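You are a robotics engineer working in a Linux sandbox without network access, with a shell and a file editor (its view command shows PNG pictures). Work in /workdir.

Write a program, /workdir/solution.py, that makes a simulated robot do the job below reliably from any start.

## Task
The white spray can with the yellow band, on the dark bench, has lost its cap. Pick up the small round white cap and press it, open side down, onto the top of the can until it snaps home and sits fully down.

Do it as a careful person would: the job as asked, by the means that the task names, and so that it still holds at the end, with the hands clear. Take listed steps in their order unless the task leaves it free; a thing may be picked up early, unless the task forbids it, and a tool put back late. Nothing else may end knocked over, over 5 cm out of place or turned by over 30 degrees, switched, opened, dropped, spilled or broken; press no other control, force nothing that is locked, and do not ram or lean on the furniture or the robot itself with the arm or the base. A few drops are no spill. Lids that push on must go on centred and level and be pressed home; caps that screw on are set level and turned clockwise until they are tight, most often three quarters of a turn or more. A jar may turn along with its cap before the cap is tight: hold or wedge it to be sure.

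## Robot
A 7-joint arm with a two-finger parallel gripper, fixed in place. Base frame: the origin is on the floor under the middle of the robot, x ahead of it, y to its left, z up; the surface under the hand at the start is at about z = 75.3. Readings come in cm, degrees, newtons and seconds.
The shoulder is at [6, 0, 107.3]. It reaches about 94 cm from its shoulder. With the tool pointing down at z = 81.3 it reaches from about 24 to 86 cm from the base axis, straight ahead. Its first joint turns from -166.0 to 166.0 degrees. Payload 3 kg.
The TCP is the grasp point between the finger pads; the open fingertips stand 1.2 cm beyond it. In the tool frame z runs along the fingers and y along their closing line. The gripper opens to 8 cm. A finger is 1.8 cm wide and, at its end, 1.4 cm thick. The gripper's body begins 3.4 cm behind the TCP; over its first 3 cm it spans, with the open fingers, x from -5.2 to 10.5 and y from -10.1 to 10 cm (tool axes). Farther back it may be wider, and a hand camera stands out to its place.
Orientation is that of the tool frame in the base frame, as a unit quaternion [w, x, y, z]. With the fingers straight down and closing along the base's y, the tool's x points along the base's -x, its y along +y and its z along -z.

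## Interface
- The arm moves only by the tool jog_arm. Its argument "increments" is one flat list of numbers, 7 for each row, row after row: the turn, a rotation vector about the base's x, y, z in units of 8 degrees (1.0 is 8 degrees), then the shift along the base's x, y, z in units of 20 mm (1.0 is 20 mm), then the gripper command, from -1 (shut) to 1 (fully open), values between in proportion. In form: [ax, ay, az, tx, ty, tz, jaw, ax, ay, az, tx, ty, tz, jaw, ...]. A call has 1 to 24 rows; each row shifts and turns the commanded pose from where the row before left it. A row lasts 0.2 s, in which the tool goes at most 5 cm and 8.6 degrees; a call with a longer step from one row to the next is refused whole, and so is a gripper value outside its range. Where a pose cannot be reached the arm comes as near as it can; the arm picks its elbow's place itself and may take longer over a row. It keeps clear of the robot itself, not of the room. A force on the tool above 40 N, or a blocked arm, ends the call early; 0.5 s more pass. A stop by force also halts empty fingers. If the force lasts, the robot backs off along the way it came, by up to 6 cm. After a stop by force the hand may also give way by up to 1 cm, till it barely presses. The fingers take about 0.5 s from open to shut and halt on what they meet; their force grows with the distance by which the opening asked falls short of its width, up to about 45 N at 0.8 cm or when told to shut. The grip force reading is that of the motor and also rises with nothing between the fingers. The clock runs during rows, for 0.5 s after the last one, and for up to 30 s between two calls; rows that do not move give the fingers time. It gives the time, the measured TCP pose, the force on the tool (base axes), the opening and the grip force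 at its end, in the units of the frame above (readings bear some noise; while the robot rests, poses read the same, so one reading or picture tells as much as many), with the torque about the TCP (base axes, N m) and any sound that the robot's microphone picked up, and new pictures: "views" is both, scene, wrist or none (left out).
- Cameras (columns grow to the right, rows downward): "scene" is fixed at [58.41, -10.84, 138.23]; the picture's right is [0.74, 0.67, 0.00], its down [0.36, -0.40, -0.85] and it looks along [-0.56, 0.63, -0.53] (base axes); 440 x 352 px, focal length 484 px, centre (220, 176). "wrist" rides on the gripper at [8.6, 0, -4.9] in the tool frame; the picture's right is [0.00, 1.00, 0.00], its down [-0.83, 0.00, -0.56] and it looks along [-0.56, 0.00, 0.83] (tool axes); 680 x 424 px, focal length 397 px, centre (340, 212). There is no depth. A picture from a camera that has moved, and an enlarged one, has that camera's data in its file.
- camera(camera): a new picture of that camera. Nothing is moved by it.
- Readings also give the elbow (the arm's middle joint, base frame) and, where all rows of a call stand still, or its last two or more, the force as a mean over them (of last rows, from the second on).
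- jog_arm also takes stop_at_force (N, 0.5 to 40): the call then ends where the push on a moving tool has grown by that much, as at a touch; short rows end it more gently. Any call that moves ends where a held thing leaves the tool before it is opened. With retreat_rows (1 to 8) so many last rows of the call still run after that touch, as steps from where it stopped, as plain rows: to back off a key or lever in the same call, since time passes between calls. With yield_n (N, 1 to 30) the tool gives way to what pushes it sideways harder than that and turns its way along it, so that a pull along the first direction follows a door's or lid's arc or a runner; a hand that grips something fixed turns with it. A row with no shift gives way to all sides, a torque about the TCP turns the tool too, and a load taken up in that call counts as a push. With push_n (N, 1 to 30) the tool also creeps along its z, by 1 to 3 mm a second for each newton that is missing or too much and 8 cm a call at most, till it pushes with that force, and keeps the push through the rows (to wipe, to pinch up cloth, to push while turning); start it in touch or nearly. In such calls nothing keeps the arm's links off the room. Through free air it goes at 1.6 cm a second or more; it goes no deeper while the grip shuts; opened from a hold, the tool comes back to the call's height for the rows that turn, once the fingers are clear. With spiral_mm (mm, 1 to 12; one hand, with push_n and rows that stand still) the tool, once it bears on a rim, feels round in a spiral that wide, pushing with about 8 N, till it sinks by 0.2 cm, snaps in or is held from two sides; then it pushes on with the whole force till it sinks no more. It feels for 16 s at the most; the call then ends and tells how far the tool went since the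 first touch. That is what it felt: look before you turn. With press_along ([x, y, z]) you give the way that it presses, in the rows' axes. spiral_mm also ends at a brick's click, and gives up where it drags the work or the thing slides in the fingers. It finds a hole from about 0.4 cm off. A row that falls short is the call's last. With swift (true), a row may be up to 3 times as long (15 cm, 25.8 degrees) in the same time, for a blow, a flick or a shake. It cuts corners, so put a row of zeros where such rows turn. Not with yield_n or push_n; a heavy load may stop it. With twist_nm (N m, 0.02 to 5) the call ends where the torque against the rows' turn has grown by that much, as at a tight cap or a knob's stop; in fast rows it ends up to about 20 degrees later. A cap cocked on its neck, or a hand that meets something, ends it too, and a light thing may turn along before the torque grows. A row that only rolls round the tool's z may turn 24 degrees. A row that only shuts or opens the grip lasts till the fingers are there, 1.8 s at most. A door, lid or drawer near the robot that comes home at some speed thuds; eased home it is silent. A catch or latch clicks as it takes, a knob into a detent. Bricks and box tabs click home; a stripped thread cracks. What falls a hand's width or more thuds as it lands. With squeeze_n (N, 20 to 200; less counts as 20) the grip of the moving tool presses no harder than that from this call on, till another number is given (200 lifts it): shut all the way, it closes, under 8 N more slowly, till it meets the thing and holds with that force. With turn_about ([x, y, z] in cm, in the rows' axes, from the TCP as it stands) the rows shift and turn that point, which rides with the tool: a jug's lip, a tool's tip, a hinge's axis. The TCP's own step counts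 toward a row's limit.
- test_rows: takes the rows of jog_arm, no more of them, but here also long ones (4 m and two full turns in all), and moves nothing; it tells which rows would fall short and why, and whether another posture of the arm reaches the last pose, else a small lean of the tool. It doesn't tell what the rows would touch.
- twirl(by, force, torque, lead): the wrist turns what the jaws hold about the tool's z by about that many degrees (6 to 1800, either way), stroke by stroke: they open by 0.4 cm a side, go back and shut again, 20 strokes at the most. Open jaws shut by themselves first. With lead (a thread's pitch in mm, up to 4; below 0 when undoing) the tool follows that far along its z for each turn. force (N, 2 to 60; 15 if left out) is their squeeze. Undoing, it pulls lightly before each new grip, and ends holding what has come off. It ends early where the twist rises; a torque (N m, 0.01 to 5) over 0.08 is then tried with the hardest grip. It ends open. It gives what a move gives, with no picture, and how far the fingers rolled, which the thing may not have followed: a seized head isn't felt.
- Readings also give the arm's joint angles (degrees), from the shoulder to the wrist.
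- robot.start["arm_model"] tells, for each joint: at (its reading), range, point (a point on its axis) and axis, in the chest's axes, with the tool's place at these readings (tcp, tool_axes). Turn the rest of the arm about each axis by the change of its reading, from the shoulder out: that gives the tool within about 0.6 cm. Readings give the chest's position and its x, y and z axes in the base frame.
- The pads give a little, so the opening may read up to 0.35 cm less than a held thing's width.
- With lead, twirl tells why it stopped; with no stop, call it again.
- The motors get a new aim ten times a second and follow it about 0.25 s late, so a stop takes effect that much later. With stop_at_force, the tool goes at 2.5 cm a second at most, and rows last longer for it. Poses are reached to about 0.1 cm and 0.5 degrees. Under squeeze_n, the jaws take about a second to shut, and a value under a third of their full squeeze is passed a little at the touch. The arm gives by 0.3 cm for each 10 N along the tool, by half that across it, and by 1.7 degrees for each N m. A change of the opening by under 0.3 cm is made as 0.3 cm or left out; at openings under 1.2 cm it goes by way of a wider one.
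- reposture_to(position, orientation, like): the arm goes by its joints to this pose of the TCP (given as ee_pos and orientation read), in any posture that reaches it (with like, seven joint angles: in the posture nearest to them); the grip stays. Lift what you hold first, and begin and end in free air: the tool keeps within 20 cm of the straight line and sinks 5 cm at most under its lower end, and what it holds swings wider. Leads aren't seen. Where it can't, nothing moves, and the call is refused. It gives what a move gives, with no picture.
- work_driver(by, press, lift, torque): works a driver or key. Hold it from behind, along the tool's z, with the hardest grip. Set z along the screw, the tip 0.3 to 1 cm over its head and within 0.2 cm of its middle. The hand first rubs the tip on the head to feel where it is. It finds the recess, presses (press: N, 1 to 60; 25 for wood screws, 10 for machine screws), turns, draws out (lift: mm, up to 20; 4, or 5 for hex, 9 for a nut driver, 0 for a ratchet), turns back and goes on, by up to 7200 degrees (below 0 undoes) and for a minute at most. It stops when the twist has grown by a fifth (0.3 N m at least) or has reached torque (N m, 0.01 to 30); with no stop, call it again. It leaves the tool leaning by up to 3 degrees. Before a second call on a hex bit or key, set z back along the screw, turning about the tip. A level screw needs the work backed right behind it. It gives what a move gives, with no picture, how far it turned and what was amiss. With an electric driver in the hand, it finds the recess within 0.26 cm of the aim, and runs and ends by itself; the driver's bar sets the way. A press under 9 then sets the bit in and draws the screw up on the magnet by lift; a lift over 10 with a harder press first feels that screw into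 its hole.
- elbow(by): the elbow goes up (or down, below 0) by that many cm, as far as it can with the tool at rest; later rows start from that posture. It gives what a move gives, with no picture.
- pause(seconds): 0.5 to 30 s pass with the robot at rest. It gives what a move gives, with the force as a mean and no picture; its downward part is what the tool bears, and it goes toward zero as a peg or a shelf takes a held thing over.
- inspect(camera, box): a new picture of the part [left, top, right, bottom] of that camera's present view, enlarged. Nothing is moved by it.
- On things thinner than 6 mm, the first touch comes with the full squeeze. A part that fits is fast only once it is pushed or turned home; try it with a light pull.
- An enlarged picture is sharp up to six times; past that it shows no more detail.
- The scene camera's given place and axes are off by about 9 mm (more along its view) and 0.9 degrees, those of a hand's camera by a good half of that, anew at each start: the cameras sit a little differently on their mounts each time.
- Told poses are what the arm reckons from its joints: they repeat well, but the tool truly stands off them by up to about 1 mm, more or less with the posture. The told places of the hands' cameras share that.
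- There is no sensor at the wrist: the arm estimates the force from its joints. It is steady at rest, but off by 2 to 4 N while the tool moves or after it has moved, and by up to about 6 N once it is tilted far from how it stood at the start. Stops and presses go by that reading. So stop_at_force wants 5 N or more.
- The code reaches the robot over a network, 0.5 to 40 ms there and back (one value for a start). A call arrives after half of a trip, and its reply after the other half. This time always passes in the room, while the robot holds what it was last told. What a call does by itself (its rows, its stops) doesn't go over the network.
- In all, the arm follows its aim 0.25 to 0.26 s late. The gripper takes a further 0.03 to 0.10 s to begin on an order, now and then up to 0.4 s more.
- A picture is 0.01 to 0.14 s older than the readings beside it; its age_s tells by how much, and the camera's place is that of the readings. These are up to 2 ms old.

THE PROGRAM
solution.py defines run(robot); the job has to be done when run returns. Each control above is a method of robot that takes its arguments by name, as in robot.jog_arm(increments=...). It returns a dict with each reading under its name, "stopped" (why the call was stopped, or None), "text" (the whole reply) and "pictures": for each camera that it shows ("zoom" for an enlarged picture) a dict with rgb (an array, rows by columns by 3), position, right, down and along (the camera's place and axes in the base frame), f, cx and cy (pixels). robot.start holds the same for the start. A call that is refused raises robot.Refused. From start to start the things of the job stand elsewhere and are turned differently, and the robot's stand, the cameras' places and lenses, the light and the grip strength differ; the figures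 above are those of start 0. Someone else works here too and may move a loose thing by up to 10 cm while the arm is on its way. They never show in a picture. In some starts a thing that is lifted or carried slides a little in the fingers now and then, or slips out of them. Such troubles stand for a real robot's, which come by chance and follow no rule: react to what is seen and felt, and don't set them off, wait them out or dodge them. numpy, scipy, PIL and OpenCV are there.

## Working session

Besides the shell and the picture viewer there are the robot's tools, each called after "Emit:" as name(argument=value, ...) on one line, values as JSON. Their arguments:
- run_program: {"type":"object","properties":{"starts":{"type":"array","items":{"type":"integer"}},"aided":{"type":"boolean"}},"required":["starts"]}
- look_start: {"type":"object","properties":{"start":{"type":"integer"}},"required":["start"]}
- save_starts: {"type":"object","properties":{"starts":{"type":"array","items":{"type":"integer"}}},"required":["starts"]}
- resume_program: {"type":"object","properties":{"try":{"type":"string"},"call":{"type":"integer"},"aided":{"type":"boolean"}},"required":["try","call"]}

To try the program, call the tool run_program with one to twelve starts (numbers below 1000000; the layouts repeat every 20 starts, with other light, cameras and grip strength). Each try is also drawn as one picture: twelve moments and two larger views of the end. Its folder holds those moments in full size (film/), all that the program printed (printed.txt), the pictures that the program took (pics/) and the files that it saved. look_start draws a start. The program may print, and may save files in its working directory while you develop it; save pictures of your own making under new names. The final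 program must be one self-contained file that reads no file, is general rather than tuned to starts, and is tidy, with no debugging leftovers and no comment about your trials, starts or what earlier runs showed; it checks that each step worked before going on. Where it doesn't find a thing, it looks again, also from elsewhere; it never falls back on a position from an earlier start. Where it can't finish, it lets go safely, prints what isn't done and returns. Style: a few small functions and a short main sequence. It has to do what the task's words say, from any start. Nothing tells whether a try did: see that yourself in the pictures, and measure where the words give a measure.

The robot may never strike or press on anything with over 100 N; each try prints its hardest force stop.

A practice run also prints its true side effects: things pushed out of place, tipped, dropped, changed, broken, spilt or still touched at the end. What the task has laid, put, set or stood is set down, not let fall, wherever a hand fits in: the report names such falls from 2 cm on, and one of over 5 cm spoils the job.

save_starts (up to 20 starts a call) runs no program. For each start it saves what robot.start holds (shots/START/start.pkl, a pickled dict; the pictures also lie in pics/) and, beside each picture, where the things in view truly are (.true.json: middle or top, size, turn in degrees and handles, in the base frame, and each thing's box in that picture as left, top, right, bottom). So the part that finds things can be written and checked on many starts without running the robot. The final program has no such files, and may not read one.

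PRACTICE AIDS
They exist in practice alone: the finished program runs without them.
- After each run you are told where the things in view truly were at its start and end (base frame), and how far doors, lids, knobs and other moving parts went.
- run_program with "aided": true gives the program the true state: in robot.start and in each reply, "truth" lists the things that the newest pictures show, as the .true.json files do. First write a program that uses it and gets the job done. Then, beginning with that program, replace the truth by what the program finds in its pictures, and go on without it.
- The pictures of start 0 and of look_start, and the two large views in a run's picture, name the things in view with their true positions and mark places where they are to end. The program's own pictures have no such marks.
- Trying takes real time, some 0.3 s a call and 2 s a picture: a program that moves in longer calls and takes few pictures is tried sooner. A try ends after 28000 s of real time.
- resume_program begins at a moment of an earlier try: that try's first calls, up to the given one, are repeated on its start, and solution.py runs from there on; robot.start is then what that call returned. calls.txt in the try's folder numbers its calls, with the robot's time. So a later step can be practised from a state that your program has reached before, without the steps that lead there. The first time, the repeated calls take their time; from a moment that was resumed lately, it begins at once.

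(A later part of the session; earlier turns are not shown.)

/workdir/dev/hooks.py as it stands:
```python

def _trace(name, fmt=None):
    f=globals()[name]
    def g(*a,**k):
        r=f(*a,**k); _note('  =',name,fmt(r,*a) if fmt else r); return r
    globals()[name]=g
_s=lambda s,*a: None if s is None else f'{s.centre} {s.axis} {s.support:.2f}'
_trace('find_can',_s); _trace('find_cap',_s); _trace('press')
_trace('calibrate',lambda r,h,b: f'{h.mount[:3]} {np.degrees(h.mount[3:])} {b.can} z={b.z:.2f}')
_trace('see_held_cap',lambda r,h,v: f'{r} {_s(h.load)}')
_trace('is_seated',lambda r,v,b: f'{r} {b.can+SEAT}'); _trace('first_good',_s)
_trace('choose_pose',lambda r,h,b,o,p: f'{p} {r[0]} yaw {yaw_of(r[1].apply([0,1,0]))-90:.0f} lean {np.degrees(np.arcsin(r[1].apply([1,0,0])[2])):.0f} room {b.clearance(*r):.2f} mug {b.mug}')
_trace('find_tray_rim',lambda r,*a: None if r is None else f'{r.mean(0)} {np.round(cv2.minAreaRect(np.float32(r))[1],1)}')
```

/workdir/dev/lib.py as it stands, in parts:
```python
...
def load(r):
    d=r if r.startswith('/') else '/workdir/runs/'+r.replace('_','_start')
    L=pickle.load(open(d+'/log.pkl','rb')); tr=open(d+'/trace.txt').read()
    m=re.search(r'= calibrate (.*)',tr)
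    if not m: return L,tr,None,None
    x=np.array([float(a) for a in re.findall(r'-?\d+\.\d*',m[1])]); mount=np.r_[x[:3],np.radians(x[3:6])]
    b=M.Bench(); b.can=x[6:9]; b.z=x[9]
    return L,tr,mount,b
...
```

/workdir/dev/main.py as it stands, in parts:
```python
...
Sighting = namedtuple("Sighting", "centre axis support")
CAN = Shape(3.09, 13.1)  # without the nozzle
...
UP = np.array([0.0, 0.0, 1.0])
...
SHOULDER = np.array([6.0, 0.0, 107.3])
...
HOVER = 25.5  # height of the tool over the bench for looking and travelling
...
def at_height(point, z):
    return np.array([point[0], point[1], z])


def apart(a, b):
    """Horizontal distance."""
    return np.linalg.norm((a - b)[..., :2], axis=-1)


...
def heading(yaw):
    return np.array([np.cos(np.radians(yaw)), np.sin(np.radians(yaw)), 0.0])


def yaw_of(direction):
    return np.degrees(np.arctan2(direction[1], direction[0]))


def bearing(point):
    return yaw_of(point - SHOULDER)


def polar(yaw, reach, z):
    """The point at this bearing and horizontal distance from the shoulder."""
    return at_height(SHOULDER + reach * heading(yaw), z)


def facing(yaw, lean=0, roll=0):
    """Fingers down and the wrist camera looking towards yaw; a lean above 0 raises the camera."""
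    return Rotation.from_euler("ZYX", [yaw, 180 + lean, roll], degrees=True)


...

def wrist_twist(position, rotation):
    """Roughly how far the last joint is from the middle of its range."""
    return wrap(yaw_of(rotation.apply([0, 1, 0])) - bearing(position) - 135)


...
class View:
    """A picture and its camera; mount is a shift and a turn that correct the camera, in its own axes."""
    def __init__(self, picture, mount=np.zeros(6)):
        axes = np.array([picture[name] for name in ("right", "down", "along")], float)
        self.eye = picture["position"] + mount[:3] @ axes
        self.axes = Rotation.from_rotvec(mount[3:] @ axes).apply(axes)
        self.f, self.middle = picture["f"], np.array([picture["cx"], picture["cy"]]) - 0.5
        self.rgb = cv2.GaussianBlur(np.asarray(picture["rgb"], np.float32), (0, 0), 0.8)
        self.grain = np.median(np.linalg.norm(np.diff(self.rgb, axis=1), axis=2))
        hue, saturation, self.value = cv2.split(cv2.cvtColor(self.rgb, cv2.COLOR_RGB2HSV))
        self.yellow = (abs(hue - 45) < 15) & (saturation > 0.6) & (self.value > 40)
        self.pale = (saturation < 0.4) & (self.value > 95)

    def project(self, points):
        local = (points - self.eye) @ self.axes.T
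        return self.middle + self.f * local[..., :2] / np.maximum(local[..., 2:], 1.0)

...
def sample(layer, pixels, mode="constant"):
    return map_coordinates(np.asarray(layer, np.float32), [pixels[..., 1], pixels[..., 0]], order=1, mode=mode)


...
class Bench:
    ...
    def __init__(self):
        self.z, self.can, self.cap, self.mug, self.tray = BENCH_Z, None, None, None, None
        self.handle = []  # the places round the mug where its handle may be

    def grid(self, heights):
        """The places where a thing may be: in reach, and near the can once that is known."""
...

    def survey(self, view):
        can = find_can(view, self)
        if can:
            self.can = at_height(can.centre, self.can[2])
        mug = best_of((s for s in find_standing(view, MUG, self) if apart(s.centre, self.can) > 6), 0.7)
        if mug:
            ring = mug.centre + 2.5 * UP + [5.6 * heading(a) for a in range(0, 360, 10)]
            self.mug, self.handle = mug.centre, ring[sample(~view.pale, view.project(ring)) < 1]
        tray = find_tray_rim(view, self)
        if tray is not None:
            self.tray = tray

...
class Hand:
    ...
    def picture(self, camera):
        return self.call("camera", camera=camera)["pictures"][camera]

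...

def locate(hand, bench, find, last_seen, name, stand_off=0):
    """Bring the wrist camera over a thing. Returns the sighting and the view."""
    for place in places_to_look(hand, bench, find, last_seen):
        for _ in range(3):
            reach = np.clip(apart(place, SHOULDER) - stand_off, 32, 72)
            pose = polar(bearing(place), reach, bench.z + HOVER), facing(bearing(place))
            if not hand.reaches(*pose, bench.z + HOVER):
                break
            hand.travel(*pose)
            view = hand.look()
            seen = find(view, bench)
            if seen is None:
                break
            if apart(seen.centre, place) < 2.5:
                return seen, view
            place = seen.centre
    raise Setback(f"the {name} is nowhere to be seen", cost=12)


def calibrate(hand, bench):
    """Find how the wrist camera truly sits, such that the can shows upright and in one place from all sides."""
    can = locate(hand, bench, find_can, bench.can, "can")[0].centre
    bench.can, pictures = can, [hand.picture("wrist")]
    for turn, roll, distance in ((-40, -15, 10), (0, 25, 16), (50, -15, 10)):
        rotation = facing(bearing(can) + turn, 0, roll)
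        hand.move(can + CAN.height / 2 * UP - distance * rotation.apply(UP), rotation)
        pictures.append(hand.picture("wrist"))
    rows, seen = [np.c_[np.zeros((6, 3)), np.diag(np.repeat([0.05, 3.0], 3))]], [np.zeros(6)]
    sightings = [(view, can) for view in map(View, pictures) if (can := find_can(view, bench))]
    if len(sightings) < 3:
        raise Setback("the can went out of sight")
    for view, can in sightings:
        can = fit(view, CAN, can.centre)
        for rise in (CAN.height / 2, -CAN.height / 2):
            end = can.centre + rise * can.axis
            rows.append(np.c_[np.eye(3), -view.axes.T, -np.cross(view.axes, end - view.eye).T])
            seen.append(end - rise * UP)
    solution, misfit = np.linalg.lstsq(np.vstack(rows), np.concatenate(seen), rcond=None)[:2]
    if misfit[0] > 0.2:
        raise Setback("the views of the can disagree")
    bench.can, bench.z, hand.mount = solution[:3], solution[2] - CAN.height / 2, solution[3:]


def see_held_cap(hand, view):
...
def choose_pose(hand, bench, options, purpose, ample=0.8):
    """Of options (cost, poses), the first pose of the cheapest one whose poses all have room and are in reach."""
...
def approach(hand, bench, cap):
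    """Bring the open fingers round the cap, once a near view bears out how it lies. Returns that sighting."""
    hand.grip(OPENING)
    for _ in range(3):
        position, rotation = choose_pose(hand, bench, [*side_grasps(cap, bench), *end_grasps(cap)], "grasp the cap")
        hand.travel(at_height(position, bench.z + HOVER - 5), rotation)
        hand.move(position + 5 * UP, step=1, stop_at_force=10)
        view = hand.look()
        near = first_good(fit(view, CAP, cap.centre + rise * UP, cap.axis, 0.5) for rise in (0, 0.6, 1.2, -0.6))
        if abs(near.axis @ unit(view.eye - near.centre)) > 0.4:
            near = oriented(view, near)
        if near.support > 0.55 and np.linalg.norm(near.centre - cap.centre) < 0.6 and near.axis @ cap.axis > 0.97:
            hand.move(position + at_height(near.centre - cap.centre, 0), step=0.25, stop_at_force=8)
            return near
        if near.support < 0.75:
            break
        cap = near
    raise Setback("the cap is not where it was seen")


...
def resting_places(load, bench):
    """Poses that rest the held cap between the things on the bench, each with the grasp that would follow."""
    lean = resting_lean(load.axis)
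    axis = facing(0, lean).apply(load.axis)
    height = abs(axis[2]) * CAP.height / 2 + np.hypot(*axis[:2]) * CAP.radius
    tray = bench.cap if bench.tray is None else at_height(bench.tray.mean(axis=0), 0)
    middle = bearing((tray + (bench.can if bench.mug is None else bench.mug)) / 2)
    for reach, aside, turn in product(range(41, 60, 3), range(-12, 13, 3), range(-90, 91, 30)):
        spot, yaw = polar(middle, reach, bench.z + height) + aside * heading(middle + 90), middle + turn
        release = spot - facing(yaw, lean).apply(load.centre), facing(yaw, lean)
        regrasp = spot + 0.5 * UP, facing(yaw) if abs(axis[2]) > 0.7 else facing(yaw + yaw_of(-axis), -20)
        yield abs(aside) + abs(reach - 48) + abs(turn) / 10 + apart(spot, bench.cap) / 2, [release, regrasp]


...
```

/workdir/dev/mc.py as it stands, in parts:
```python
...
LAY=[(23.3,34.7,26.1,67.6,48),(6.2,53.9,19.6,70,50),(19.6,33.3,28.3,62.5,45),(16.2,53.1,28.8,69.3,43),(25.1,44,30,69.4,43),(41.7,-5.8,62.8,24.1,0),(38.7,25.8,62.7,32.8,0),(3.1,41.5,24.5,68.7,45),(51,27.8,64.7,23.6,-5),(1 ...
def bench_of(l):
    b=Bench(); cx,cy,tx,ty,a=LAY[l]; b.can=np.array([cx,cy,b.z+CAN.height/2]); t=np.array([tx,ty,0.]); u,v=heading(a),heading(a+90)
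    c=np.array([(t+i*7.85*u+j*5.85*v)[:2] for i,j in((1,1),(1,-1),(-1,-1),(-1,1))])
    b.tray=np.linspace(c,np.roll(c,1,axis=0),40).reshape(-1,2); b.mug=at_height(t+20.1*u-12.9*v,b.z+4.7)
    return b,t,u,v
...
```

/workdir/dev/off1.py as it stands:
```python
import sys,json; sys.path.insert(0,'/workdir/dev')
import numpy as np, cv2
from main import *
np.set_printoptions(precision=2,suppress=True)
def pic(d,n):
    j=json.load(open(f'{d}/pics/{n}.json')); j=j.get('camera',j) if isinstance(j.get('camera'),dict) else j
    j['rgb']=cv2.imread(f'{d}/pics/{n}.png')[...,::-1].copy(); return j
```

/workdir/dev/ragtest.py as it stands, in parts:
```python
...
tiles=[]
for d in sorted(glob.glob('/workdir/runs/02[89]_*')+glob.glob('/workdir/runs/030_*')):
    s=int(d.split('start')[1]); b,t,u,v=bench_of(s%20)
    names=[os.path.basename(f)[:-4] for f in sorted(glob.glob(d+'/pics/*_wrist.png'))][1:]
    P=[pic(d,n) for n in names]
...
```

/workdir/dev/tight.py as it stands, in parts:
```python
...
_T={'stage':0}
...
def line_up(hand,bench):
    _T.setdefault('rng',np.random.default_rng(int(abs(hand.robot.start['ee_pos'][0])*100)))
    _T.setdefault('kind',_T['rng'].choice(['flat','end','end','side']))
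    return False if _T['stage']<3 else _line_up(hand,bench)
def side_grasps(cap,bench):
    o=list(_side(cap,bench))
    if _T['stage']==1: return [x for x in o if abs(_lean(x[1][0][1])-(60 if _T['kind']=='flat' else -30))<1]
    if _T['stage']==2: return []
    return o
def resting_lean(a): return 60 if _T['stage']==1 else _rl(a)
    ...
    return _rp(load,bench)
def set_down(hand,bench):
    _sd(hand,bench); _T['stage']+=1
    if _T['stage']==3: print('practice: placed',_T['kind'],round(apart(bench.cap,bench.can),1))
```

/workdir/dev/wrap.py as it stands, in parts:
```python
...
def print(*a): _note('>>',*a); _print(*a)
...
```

View /workdir/pics/ragmap.png

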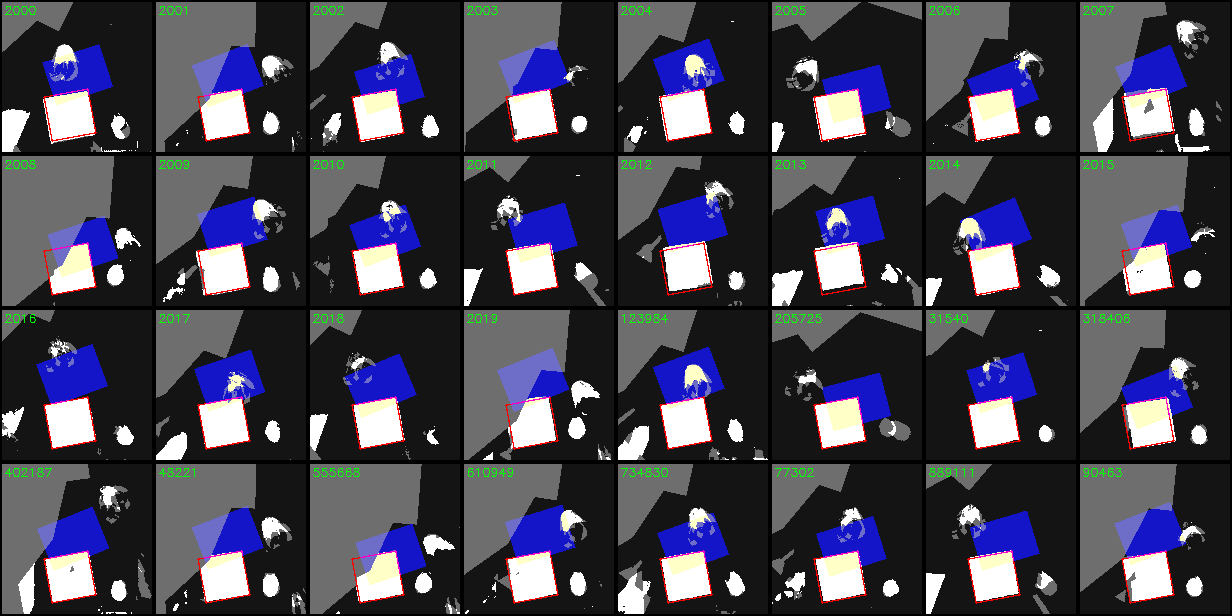

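```bash
cd /workdir; python3 - <<'E'
s=open('dev/main.py').read()
def rep(a,b):
    global s
    assert s.count(a)==1,(a,s.count(a)); s=s.replace(a,b)
rep('''where its handle may be
''','''where its handle may be
        self.views = []
''')
rep('''    def survey(self, view):
''','''    def clutter(self, spot):
        """The share of the dark top round this spot that most views show covered, as by the rag."""
        patch = at_height(spot, self.z) + [r * heading(a) for r in (2, 4, 6) for a in range(0, 360, 20)]
        votes = sum(sample(view.bright, view.project(patch)) for view in self.views)
        return np.mean(votes > 0)

    def survey(self, view):
        self.views.append(view)
''')
rep('''(self.value > 95)
''','''(self.value > 95)
        self.bright = np.sign(self.value - 125)
''')
rep('''solution[2] - CAN.height / 2, solution[3:]
''','''solution[2] - CAN.height / 2, solution[3:]
    bench.views = [View(hand.picture("scene"))] + [view for view, _ in sightings]
''')
rep('''    for reach, aside, turn in product(range(41, 60, 3), range(-12, 13, 3), range(-90, 91, 30)):
        spot, yaw = polar(middle, reach, bench.z + height) + aside * heading(middle + 90), middle + turn
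        release = spot - facing(yaw, lean).apply(load.centre), facing(yaw, lean)
        regrasp = spot + 0.5 * UP, facing(yaw) if abs(axis[2]) > 0.7 else facing(yaw + yaw_of(-axis), -20)
        yield abs(aside) + abs(reach - 48) + abs(turn) / 10 + apart(spot, bench.cap) / 2, [release, regrasp]
''','''    for reach, aside in product(range(38, 60, 3), range(-15, 16, 3)):
        spot = polar(middle, reach, bench.z + height) + aside * heading(middle + 90)
        cost = abs(aside) + abs(reach - 48) + apart(spot, bench.cap) / 2 + 300 * bench.clutter(spot)
        for yaw in middle + np.arange(-90, 91, 30):
            release = spot - facing(yaw, lean).apply(load.centre), facing(yaw, lean)
            regrasp = spot + 0.5 * UP, facing(yaw) if abs(axis[2]) > 0.7 else facing(yaw + yaw_of(-axis), -20)
            yield cost + abs(yaw - middle) / 10, [release, regrasp]
''')
rep('''def locate(hand''','''def viewpoint(place, bench, stand_off):
    """A pose from which the wrist camera sees this place, without the can in between."""
    yaws = bearing(place) + np.array([0, 75, -75])
    yaw = max(yaws, key=lambda a: min(apart(place - stand_off * heading(a), bench.can), 7)) if stand_off else yaws[0]
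    position = place - stand_off * heading(yaw)
    return polar(bearing(position), np.clip(apart(position, SHOULDER), 32, 72), bench.z + HOVER), facing(yaw)


def locate(hand''')
rep('''            reach = np.clip(apart(place, SHOULDER) - stand_off, 32, 72)
            pose = polar(bearing(place), reach, bench.z + HOVER), facing(bearing(place))
''','''            pose = viewpoint(place, bench, stand_off)
''')
open('dev/main.py','w').write(s)
E
awk 'length>120' dev/main.py
cat > dev/resttest.py <<'E'
import sys; sys.argv=['x','main']
from mc import *
from off1 import pic
import glob,os,time
class H:
    failed=[]
    def failures_at(s,p): return 0
    def reaches(s,*a): return True
tiles=[]; rng=np.random.default_rng(0)
for d in sorted(glob.glob('/workdir/runs/02[89]_*')):
    s=int(d.split('start')[1]); b,t,u,v=bench_of(s%20)
    names=[os.path.basename(f)[:-4] for f in sorted(glob.glob(d+'/pics/*_wrist.png'))][1:]
    P=[pic(d,n) for n in names]
    k=next(i for i,p in enumerate(P) if p['position'][2]<92)
    z=b.z=P[k]['position'][2]-4.9-5-2.9
    i0=next(i for i,p in enumerate(P) if abs(p['right'][2])>.1)
    sc=min(n for n in (os.path.basename(f)[:-4] for f in glob.glob(d+'/pics/*_scene.png')) if n>names[i0+2])
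    b.views=[View(p) for p in P[i0-1:i0+3]+[pic(d,sc)]]; b.mug=None; b.survey(View(P[k-1]))
    g=np.mgrid[-45:15:0.25,-45:15:0.25].transpose(1,2,0); pts=at_height(t,z)+g[...,:1]*u+g[...,1:]*v
    r=t-18*v; a=LAY[s%20][4]+10.5; m=np.maximum(abs((pts-r)@heading(a)),abs((pts-r)@heading(a+90)))
    vote=sum(sample(w.bright,w.project(pts)) for w in b.views)
    w=b.views[4]; im=np.uint8(np.stack([sample(w.rgb[...,c],w.project(pts)) for c in(2,1,0)],-1)).copy(); im[vote>0]=255; im[abs(m-8.9)<.15]=(0,0,255)
    for col,load in(((0,255,0),Sighting(np.array([0,0,.8]),-UP,1)),((255,100,0),Sighting(np.array([0,0,.4]),np.array([.866,0,-.5]),1)),((0,200,255),Sighting(np.array([0,0,2.4]),np.array([0,1.,0]),1))):
      for _ in range(2):
        b.cap=t+rng.uniform()*(b.can-t); t0=time.time()
        p,R=choose_pose(H(),b,resting_places(load,b),'x',3); q=p+R.apply(load.centre)-t
        cv2.circle(im,(int((q@v+45)*4),int((q@u+45)*4)),12,col,1)
    cv2.putText(im,f'{s} {"" if b.mug is not None else "no mug"}',(2,12),0,.4,(0,255,0)); tiles.append(np.pad(im,((2,2),(2,2),(0,0))))
print(time.time()-t0)
cv2.imwrite('/workdir/pics/restmap.png',np.vstack([np.hstack(tiles[i:i+5]) for i in range(0,20,5)]))
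E
cd dev; python3 resttest.py
```

```text
2.4796032905578613
```

View /workdir/pics/restmap.png

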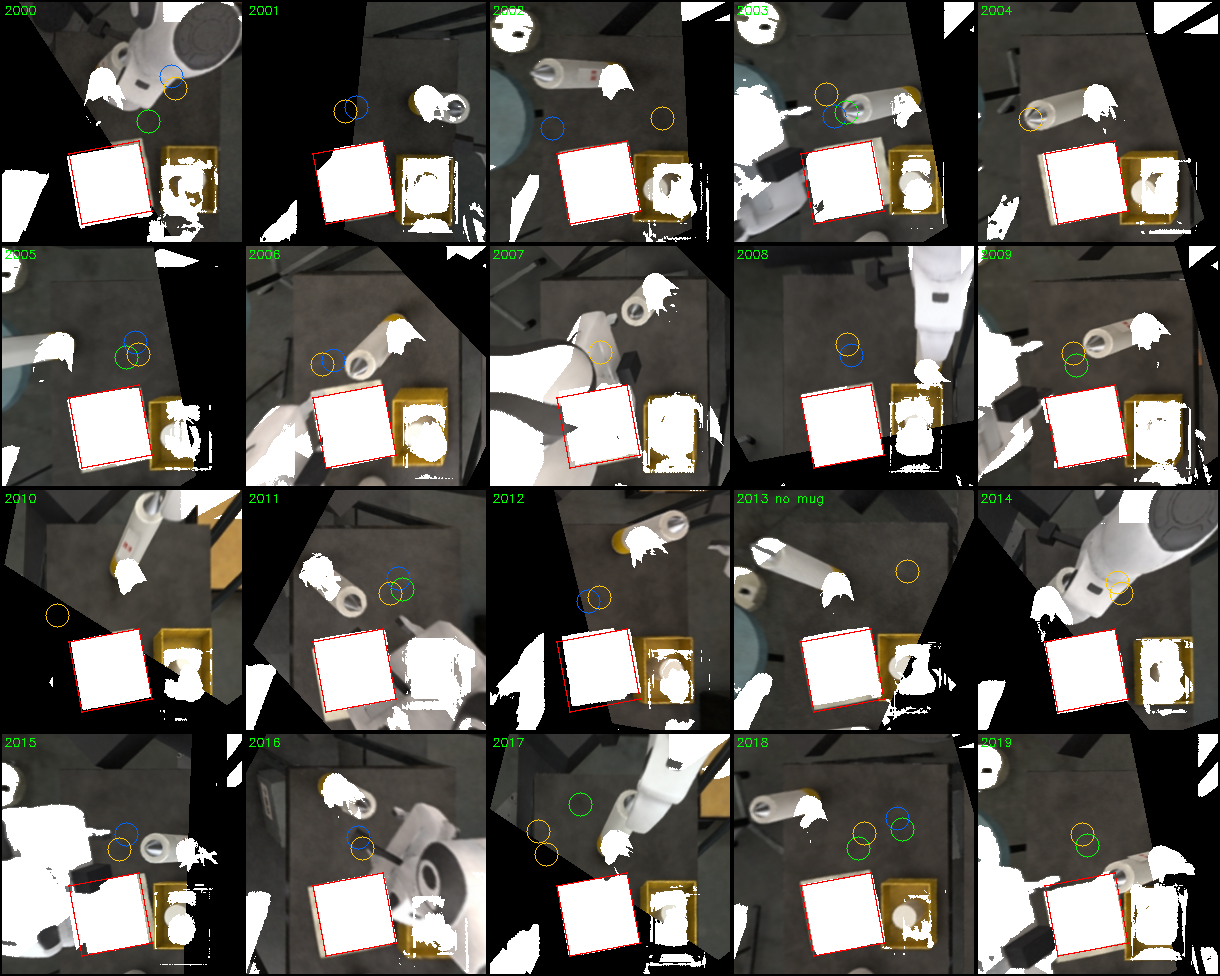

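```bash
cd /workdir; python3 - <<'E'
s=open('dev/main.py').read()
def rep(a,b):
    global s
    assert s.count(a)==1,(a,s.count(a)); s=s.replace(a,b)
rep("middle = bearing((tray + (bench.can if bench.mug is None else bench.mug)) / 2)","middle = bearing(tray if bench.mug is None else (3 * tray + bench.mug) / 4)")
rep("range(-15, 16, 3)","range(-12, 13, 3)")
open('dev/main.py','w').write(s)
E
cd dev; python3 resttest.py
```

```text
1.8096332550048828
```

View /workdir/pics/restmap.png

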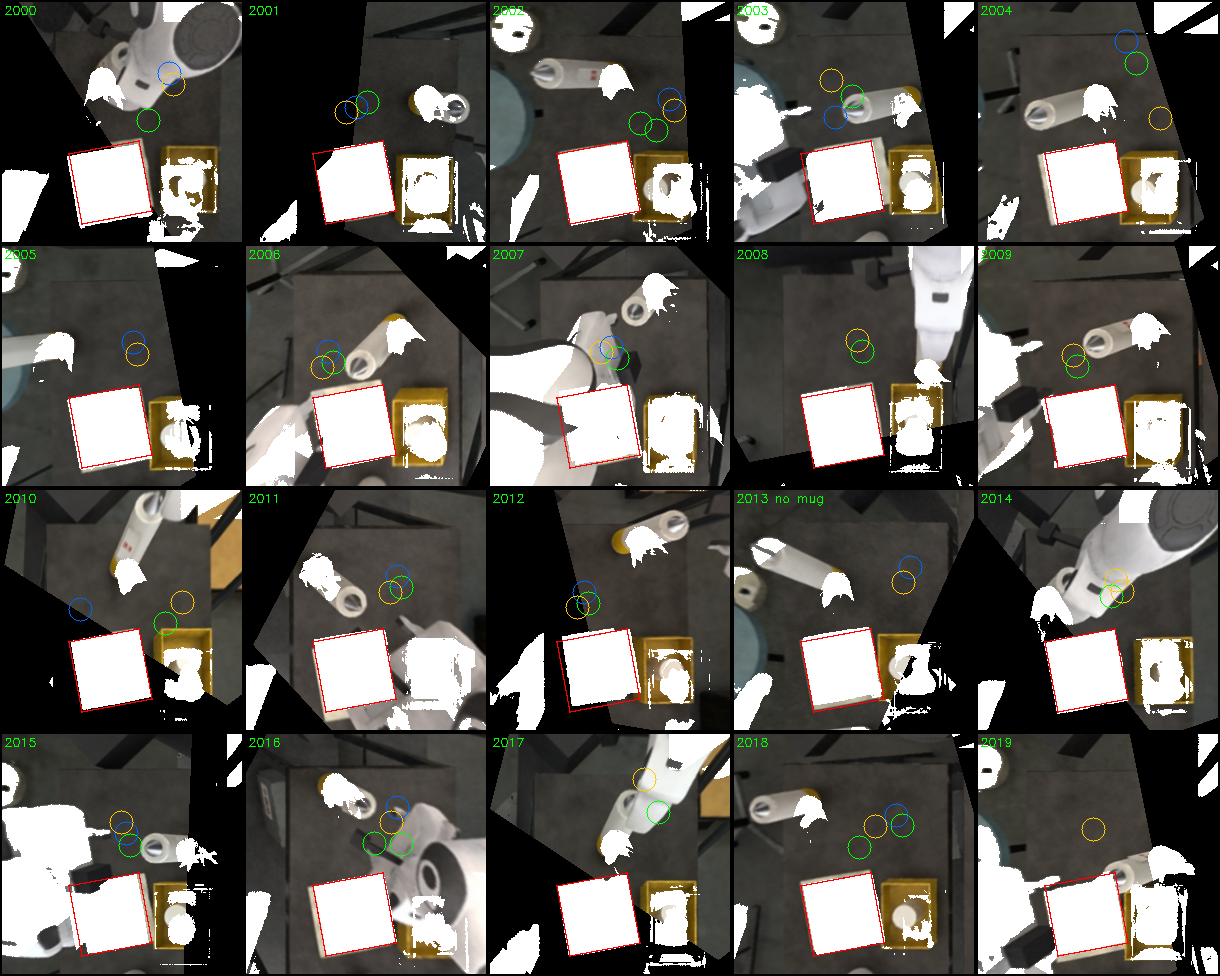

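```bash
cd /workdir; python3 - <<'E'
s=open('dev/main.py').read()
def rep(a,b):
    global s
    assert s.count(a)==1,(a,s.count(a)); s=s.replace(a,b)
rep("self.bright = np.sign(self.value - 125)","self.bright = self.yellow | (self.value > 125)")
rep("sample(view.bright, view","sample(view.bright - 0.5, view")
rep("product(range(38, 60, 3), range(-12, 13, 3))","product(apart(tray, SHOULDER) - np.arange(11, 30, 3), range(-12, 13, 3))")
rep("rest the held cap between the things on the bench, each","rest the held cap on the bare bench in front of the tray, each")
open('dev/main.py','w').write(s)
E
awk 'length>120' dev/main.py; cd dev; sed -i 's/sample(w.bright,/sample(w.bright-.5,/' resttest.py; python3 resttest.py
```

```text
1.9605777263641357
```

View /workdir/pics/restmap.png

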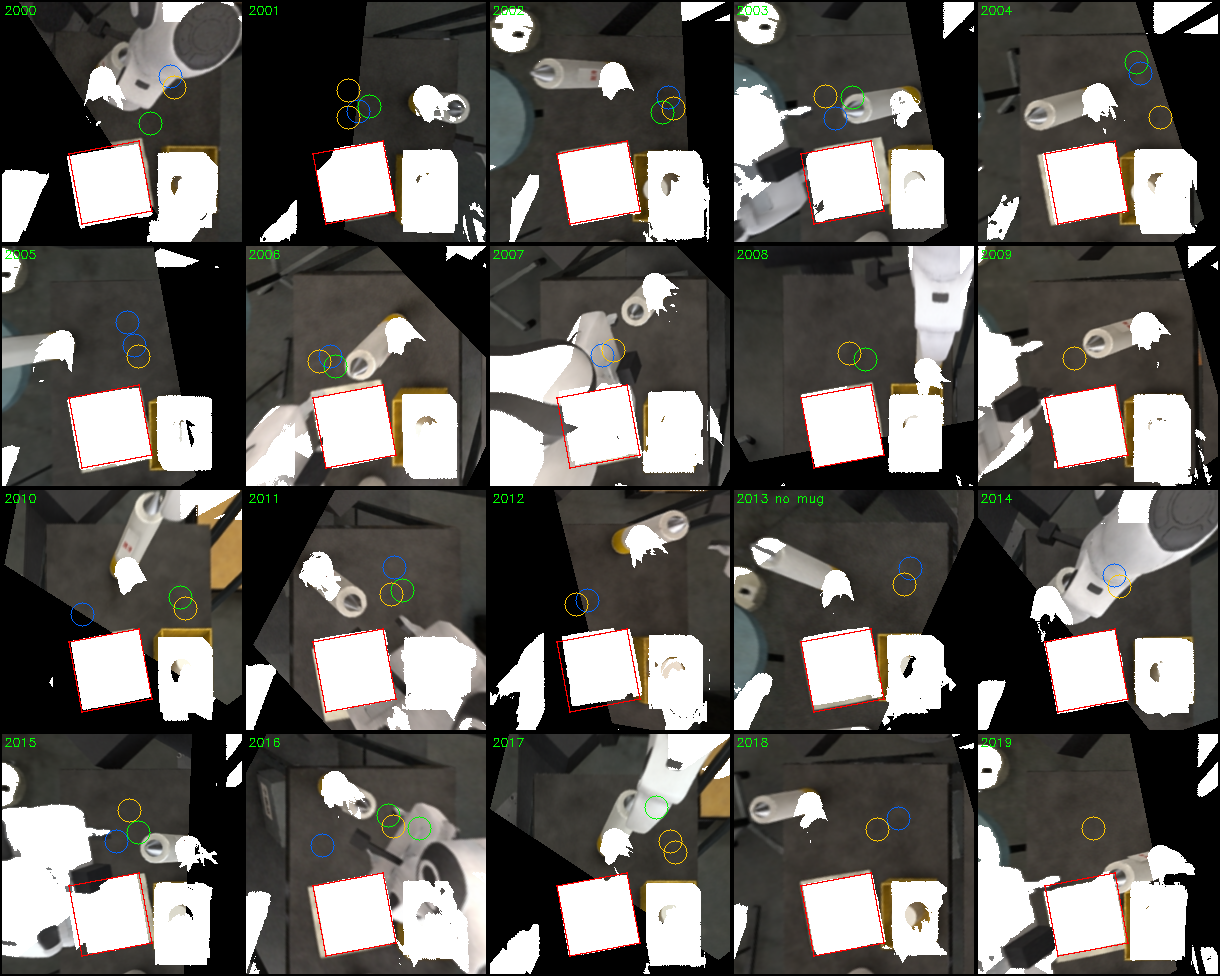

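```bash
cd /workdir; python3 - <<'E'
s=open('dev/main.py').read()
def rep(a,b):
    global s
    assert s.count(a)==1,(a,s.count(a)); s=s.replace(a,b)
a=s.index('    tray = bench.cap if bench.tray is None'); b=s.index('def set_down')
s=s[:a]+'''    middle = at_height(bench.open_area(), bench.z + height)
    for ahead, aside in product(range(-9, 10, 3), range(-12, 13, 3)):
        spot = middle + ahead * heading(bearing(middle)) + aside * heading(bearing(middle) + 90)
        cost = abs(aside) + abs(apart(spot, SHOULDER) - 48) + apart(spot, bench.cap) / 2 + 300 * bench.clutter(spot)
        for turn in range(-90, 91, 30):
            yaw = bearing(middle) + turn
            release = spot - facing(yaw, lean).apply(load.centre), facing(yaw, lean)
            regrasp = spot + 0.5 * UP, facing(yaw) if abs(axis[2]) > 0.7 else facing(yaw + yaw_of(-axis), -20)
            yield cost + abs(turn) / 10, [release, regrasp]


'''+s[b:]
rep("on the bare bench in front of the tray, each","on the bare bench, each")
rep('''    def clutter(self''','''    def open_area(self):
        """The middle of the open part of the bench: in front of the tray and the mug, or else where the cap lay."""
        if self.tray is None:
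            return self.cap
        tray = at_height(self.tray.mean(axis=0), self.z)
        yaw = bearing(tray if self.mug is None else (3 * tray + self.mug) / 4)
        return polar(yaw, apart(tray, SHOULDER) - 20, self.z)

    def clutter(self''')
open('dev/main.py','w').write(s)
t=open('dev/tight.py').read()
t=t.replace("    if _T['stage']==2: return []\n","    if _T['stage']==2 and abs(cap.axis[2])>.25: _T['stage']=4\n    if _T['stage']==2: return []\n").replace("_T['rng'].choice(['flat','end','end','side'])","['end','flat','side'][int(bench.can[1]/2)%3]")
open('dev/tight.py','w').write(t)
E
awk 'length>120' dev/main.py; cat dev/main.py dev/wrap.py dev/hooks.py dev/tight.py > solution.py; python3 -c "import solution"
```

```text
(no output)
```

Emit:
run_program(starts=[2000,2002,2004,2006,2007,2009,2017,2018], aided=true)

```text
start 2000: the program ran to its end; ended at 164 s after 94 calls; force stops 0; side effects: none; picture: runs/033_start2000/film.png
truly, at the start (base frame, cm): spray can middle [23.3, 34.7, 81.9], turned 58.0 degrees; piercing punch middle [-19.1, 59.8, 86.1], turned 43.0 degrees; piercing punch middle [-13.9, 66.7, 86.1], turned -155.0 degrees; piercing punch middle [-7.9, 73.2, 86.1], turned 48.0 degrees
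truly, at the end (base frame, cm): spray can middle [23.3, 34.7, 81.9], turned 58.0 degrees; spray can cap middle [23.3, 34.7, 89.3], turned 33.0 degrees; cotton rag middle [39.6, 55.7, 74.3], its own corners [[42.6, 43.4, 74.3], [51.8, 58.6, 74.3], [36.6, 67.7, 74.3], [27.5, 52.8, 74.3]], 100% lying open; counting tray middle [26.1, 67.6, 75.9], turned 48.0 degrees
practice: placed side 6.9
Done: the cap has snapped home and sits fully down on the can.

start 2002: the program ran to its end; ended at 148 s after 92 calls; force stops 0; side effects: none; picture: runs/033_start2002/film.png
truly, at the start (base frame, cm): spray can middle [19.6, 33.3, 83.0], turned -139.0 degrees; spray can cap middle [28.3, 62.5, 77.5], turned 45.0 degrees; counting tray middle [28.3, 62.5, 77.0], turned 45.0 degrees; cotton rag middle [41.1, 49.8, 75.4], its own corners [[43.4, 37.4, 75.4], [53.5, 52.1, 75.4], [38.7, 62.0, 75.4], [28.9, 47.6, 75.4]], 100% lying open
truly, at the end (base frame, cm): spray can middle [19.5, 33.2, 83.0], turned -139.0 degrees; spray can cap middle [19.5, 33.2, 90.4], turned -162.0 degrees; cotton rag middle [41.1, 49.8, 75.4], its own corners [[43.4, 37.4, 75.4], [53.5, 52.1, 75.4], [38.7, 62.0, 75.4], [28.9, 47.6, 75.4]], 100% lying open; counting tray middle [28.3, 62.5, 77.0], turned 45.0 degrees
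practice: placed flat 7.3
Done: the cap has snapped home and sits fully down on the can.

start 2004: the program ran to its end; ended at 551 s after 196 calls; force stops 0; side effects: spray can/cap on the floor; spray can/cap was dropped, not set down; picture: runs/033_start2004/film.png
truly, at the start (base frame, cm): spray can middle [25.1, 44.0, 81.8], turned 110.0 degrees; cotton rag middle [42.4, 56.3, 74.2], its own corners [[44.2, 43.8, 74.2], [54.8, 58.1, 74.2], [40.5, 68.5, 74.2], [30.1, 54.5, 74.2]], 100% lying open; spray can cap middle [30.0, 69.4, 76.4], turned 43.0 degrees; counting tray middle [30.0, 69.4, 75.8], turned 43.0 degrees; mug middle [53.5, 73.6, 78.8], turned 43.0 degrees
truly, at the end (base frame, cm): spray can middle [25.1, 44.0, 81.8], turned 110.0 degrees
Setback: the cap slipped out of the fingers.
Setback: the cap slipped out of the fingers.
Setback: stopped in row 4: the arm was blocked; the commanded pose is now the measured one.
Setback: stopped in row 5: the arm was blocked (hand on something outside); the commanded pose is now the measured one.
Setback: stopped in row 5: the arm was blocked (hand on something outside); the commanded pose is now the measured one.
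Setback: stopped in row 5: the arm was blocked (hand on something outside); the commanded pose is now the measured one.
Setback: the cap slipped out of the fingers.
Setback: the cap slipped out of the fingers.
Setback: the cap is nowhere to be seen.
Setback: the cap is nowhere to be seen.
Not done: the cap has not snapped home on the can.

start 2006: the program ran to its end; ended at 411 s after 245 calls; force stops 0; side effects: none; picture: runs/033_start2006/film.png
truly, at the start (base frame, cm): spray can middle [38.7, 25.8, 81.8], turned 152.0 degrees; cotton rag middle [62.7, 14.8, 74.1], its own corners [[55.5, 4.4, 74.1], [73.0, 7.6, 74.1], [69.7, 25.1, 74.1], [52.5, 21.9, 74.1]], 100% lying open; spray can cap middle [62.7, 32.8, 76.3], turned 0.0 degrees; counting tray middle [62.7, 32.8, 75.8], turned 0.0 degrees
truly, at the end (base frame, cm): spray can middle [38.7, 25.8, 81.8], turned 151.0 degrees; spray can cap middle [38.7, 25.8, 89.2], turned 92.0 degrees; counting tray middle [62.7, 32.8, 75.8], turned 0.0 degrees; cotton rag middle [62.7, 14.8, 74.1], its own corners [[55.5, 4.4, 74.1], [73.0, 7.6, 74.1], [69.7, 25.1, 74.1], [52.5, 21.9, 74.1]], 100% lying open; piercing punch middle [53.5, 62.1, 86.0], turned -41.0 degrees
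Setback: the cap slipped out of the fingers.
practice: placed end 7.0
Setback: the cap slipped out of the fingers.
Setback: the cap slipped out of the fingers.
Setback: the cap slipped out of the fingers.
Setback: the cap slipped out of the fingers.
Setback: the cap slipped out of the fingers.
Done: the cap has snapped home and sits fully down on the can.

start 2007: the program ran to its end; ended at 155 s after 94 calls; force stops 0; side effects: none; picture: runs/033_start2007/film.png
truly, at the start (base frame, cm): spray can middle [3.1, 41.5, 82.7], turned 43.0 degrees; spray can cap middle [24.5, 68.7, 77.3], turned 45.0 degrees; counting tray middle [24.5, 68.7, 76.8], turned 45.0 degrees; cotton rag middle [37.2, 56.0, 75.1], its own corners [[39.5, 43.6, 75.1], [49.7, 58.2, 75.1], [35.0, 68.2, 75.1], [25.0, 53.8, 75.1]], 100% lying open
truly, at the end (base frame, cm): spray can middle [3.0, 41.5, 82.7], turned 43.0 degrees; spray can cap middle [3.0, 41.5, 90.2], turned -177.0 degrees; piercing punch middle [-15.5, 70.2, 86.9], turned -159.0 degrees; counting tray middle [24.5, 68.7, 76.8], turned 45.0 degrees; cotton rag middle [37.2, 56.0, 75.1], its own corners [[39.5, 43.6, 75.1], [49.7, 58.2, 75.1], [35.0, 68.2, 75.1], [25.0, 53.8, 75.1]], 100% lying open
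practice: placed side 7.0
Done: the cap has snapped home and sits fully down on the can.

start 2009: the program ran to its end; ended at 246 s after 151 calls; force stops 0; side effects: none; picture: runs/033_start2009/film.png
truly, at the start (base frame, cm): spray can middle [14.3, 46.8, 83.6], turned -80.0 degrees
truly, at the end (base frame, cm): spray can middle [14.3, 46.8, 83.6], turned -80.0 degrees; spray can cap middle [14.3, 46.8, 91.0], turned 168.0 degrees; counting tray middle [28.7, 67.3, 77.6], turned 47.0 degrees; cotton rag middle [41.9, 55.1, 76.0], its own corners [[44.7, 42.8, 76.0], [54.2, 57.9, 76.0], [39.1, 67.2, 76.0], [29.8, 52.5, 76.0]], 100% lying open
practice: placed side 6.5
Setback: the cap slipped out of the fingers.
Setback: the cap slipped out of the fingers.
Setback: the cap slipped out of the fingers.
Setback: the cap slipped out of the fingers.
Done: the cap has snapped home and sits fully down on the can.

start 2017: the program ran to its end; ended at 181 s after 100 calls; force stops 0; side effects: none; picture: runs/033_start2017/film.png
truly, at the start (base frame, cm): spray can middle [25.6, 45.0, 83.0], turned -68.0 degrees; piercing punch middle [-11.0, 69.5, 87.2], turned -159.0 degrees; piercing punch middle [-16.7, 62.8, 87.2], turned 40.0 degrees; piercing punch middle [-4.7, 75.6, 87.2], turned 45.0 degrees
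truly, at the end (base frame, cm): spray can middle [25.6, 44.9, 83.0], turned -68.0 degrees; spray can cap middle [25.6, 44.9, 90.4], turned 180.0 degrees; cotton rag middle [41.7, 55.3, 75.4], its own corners [[44.0, 42.9, 75.4], [54.1, 57.5, 75.4], [39.4, 67.5, 75.4], [29.5, 53.1, 75.4]], 100% lying open; counting tray middle [28.9, 68.0, 77.0], turned 45.0 degrees; mug middle [52.3, 73.0, 80.0], turned 45.0 degrees
practice: placed flat 6.6
Done: the cap has snapped home and sits fully down on the can.

start 2018: the program ran to its end; ended at 261 s after 152 calls; force stops 0; side effects: none; picture: runs/033_start2018/film.png
truly, at the start (base frame, cm): spray can middle [23.1, 30.4, 82.7], turned 65.0 degrees; cotton rag middle [37.0, 55.6, 75.0], its own corners [[39.1, 43.2, 75.0], [49.4, 57.6, 75.0], [34.9, 67.8, 75.0], [24.8, 53.6, 75.0]], 100% lying open
truly, at the end (base frame, cm): spray can middle [23.0, 30.3, 82.7], turned 65.0 degrees; spray can cap middle [23.0, 30.3, 90.1], turned 148.0 degrees; cotton rag middle [37.0, 55.6, 75.0], its own corners [[39.1, 43.2, 75.0], [49.4, 57.6, 75.0], [34.9, 67.8, 75.0], [24.8, 53.6, 75.0]], 100% lying open
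practice: placed end 7.0
Setback: the cap is not where it was seen.
Done: the cap has snapped home and sits fully down on the can.
```

```bash
cd /workdir; grep -v ' test ' runs/033_start2004/trace.txt | tr -s ' ' | grep -E 'choose_pose|stopped|>>|find_cap \[' | sed 's/ mug .*//; s/ = choose_pose//' | cut -c1-170 | head -36; for s in 2006 2009; do echo == $s;  tr -s ' ' < runs/033_start$s/trace.txt | grep -E 'choose_pose grasp|left the|stopped: .*held|>>' | sed 's/ mug .*//; s/ = choose_pose//' | cut -c1-120 | grep -v '>> Setback: the cap sl'; done
```

```text
 = find_cap [30.55 68.67 76.86] [-0. 0.02 1. ] 0.98
 = find_cap [30.05 69.34 76.48] [0. 0. 1.] 0.98
 grasp the cap [30.05 69.34 77.28] yaw 86 lean -0 room 0.86
 set the cap down [12.21 45.59 76.76] yaw 7 lean -0 room 3.22
#27 jog [] t=37.2 p=[29.99, 69.28, 95.55] F=[1.7, -1.9, -2.1] w=0.0 {stopped: stopped in row 7: the held thing left the tool; the commanded pose is , heard: thud}
>> Setback: the cap slipped out of the fingers.
 = find_cap [29.16 69.25 76.47] [-0.01 -0.05 -1. ] 0.93
 grasp the cap [29.16 69.25 77.27] yaw -243 lean -20 room 0.40
 set the cap down [17.46 59.65 77.39] yaw -203 lean 60 room 1.77
#42 jog [] t=60.6 p=[29.18, 69.29, 83.64] F=[0.2, 1.3, -1.4] w=0.0 {stopped: stopped in row 3: the held thing left the tool; the commanded pose is }
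>> Setback: the cap slipped out of the fingers.
 = find_cap [28.79 69.89 76.41] [ 0.02 -0.05 -1. ] 0.92
 grasp the cap [28.79 69.89 77.2 ] yaw -228 lean -20 room 0.60
 set the cap down [17.4 59.67 77.34] yaw -203 lean 60 room 1.82
#59 jog [10] t=90.8 p=[17.35, 59.76, 80.67] F=[-2.5, -1.1, -6.8] w=5.92 {stopped: stopped in row 4: the arm was blocked; the commanded pose is now the m, the wrist leant 
>> Setback: stopped in row 4: the arm was blocked; the commanded pose is now the measured one.
 set the cap down [16.23 56.91 77.34] yaw -203 lean 60 room 2.41
#64 jog [10] t=97.8 p=[16.75, 56.59, 80.75] F=[-0.9, 1.9, -5.6] w=5.92 {stopped: stopped in row 5: the arm was blocked (hand on something outside); the, the wrist leant o
>> Setback: stopped in row 5: the arm was blocked (hand on something outside); the commanded pose is now the measured one.
 set the cap down [17.4 59.67 77.34] yaw -203 lean 60 room 1.82
#69 jog [10] t=104.0 p=[17.42, 59.84, 80.52] F=[-1.1, 0.9, -1.3] w=5.92 {stopped: stopped in row 5: the arm was blocked (hand on something outside); the, the wrist leant 
>> Setback: stopped in row 5: the arm was blocked (hand on something outside); the commanded pose is now the measured one.
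 set the cap down [16.23 56.91 77.34] yaw -203 lean 60 room 2.41
#74 jog [10] t=111.0 p=[16.64, 56.54, 80.82] F=[-1.4, -0.6, -5.5] w=5.92 {stopped: stopped in row 5: the arm was blocked (hand on something outside); the, the wrist leant
>> Setback: stopped in row 5: the arm was blocked (hand on something outside); the commanded pose is now the measured one.
 set the cap down [17.4 59.67 77.34] yaw -203 lean 60 room 1.82
#78 jog [] t=115.1 p=[17.37, 59.7, 83.6] F=[-2.6, 1.2, -6.0] w=0.0 {stopped: stopped in row 2: the held thing left the tool; the commanded pose is , hardest press of base
>> Setback: the cap slipped out of the fingers.
 = find_cap [39.41 27.51 75.91] [ 0.59 0.81 -0.01] 0.77
 = find_cap [11.73 63.38 76.39] [ 0.01 -0. 1. ] 0.99
 = find_cap [11.69 63.87 76.1 ] [0. 0.01 1. ] 0.99
 grasp the cap [11.69 63.87 76.9 ] yaw 85 lean -0 room 2.68
 set the cap down [12.16 45.29 76.75] yaw 7 lean -0 room 3.28
#101 jog [] t=164.0 p=[11.8, 63.71, 95.54] F=[1.2, 0.4, -2.8] w=0.0 {stopped: stopped in row 1: the held thing left the tool; the commanded pose is , heard: thud, hardest
>> Setback: the cap slipped out of the fingers.
 = find_cap [35.85 2.08 75.13] [-0.55 0.58 0.6 ] 0.83
== 2006
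 grasp the cap [62.65 32.86 77.2 ] yaw 38 lean -0 room 0.79
 grasp the cap [48.07 10.29 76.89] yaw -24 lean -30 room 1.42
 grasp the cap [44.53 14.45 79.4 ] yaw 68 lean -30 room 1.66
#64 jog [] t=107.8 p=[44.54, 14.43, 83.47] F=[1.7, 0.4, -0.9] w=0.0 {stopped: stopped in row 2: the held thing left the 
 grasp the cap [43.47 13.79 79.44] yaw 70 lean -30 room 2.88
>> practice: placed end 7.0
 grasp the cap [41.19 19. 79.32] yaw -242 lean -30 room 0.45
#97 jog [] t=168.7 p=[46.33, 6.69, 83.43] F=[2.1, 0.6, -2.0] w=0.0 {stopped: stopped in row 12: the held thing left the 
 grasp the cap [49.17 5.4 76.9 ] yaw -23 lean -30 room 5.26
#116 jog [] t=201.8 p=[49.14, 5.34, 83.49] F=[1.2, 0.9, -1.8] w=2.27 {stopped: stopped in row 3: the held thing left the
 grasp the cap [47.65 2.99 76.8 ] yaw 42 lean -30 room 10.00
#135 jog [] t=231.2 p=[47.65, 2.99, 83.46] F=[1.9, 0.5, -1.5] w=0.22 {stopped: stopped in row 3: the held thing left the
 grasp the cap [48.89 1.63 76.11] yaw 40 lean -30 room 10.00
 grasp the cap [48.58 1.62 76.84] yaw 40 lean -30 room 10.00
 grasp the cap [47.28 5.02 77.71] yaw 26 lean -20 room 8.21
 grasp the cap [45.83 8.69 76.81] yaw 12 lean -0 room 4.23
#196 jog [] t=347.8 p=[41.29, 19.36, 93.82] F=[2.6, 0.0, 1.3] w=0.0 {stopped: stopped in row 5: the held thing left the 
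 grasp the cap [42.81 15.95 76.81] yaw -269 lean -0 room 0.88
#212 jog [] t=371.9 p=[42.77, 15.98, 91.15] F=[2.1, 0.3, 0.0] w=0.0 {stopped: stopped in row 6: the held thing left the 
 grasp the cap [48.66 12.29 76.81] yaw 16 lean -0 room 1.69
>> Done: the cap has snapped home and sits fully down on the can.
== 2009
 grasp the cap [28.73 67.31 78.96] yaw 86 lean -0 room 0.82
 grasp the cap [32.71 40.88 78.59] yaw 57 lean -30 room 4.30
>> practice: placed side 6.5
 grasp the cap [20.26 43.77 79.59] yaw -27 lean 60 room 0.47
#70 jog [] t=118.1 p=[20.05, 43.75, 89.32] F=[4.5, 1.3, 1.2] w=2.28 {stopped: stopped in row 4: the held thing left the 
 grasp the cap [24.92 40.03 78.56] yaw -265 lean -30 room 0.95
#88 jog [] t=146.6 p=[24.84, 40.02, 89.44] F=[1.0, -0.7, 0.1] w=1.9 {stopped: stopped in row 5: the held thing left the 
 grasp the cap [23.57 40.2 78.5 ] yaw -264 lean -30 room 0.93
#103 jog [] t=172.2 p=[23.52, 40.18, 88.77] F=[2.0, -0.3, 0.5] w=1.87 {stopped: stopped in row 4: the held thing left th
 grasp the cap [22.97 40.07 78.56] yaw -263 lean -30 room 0.99
#120 jog [10] t=206.6 p=[31.74, 38.69, 89.13] F=[2.0, -3.8, 2.2] w=3.43 {stopped: stopped in row 9: the held thing left 
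 grasp the cap [32.74 42.51 78.61] yaw 58 lean -0 room 3.70
>> Done: the cap has snapped home and sits fully down on the can.
```

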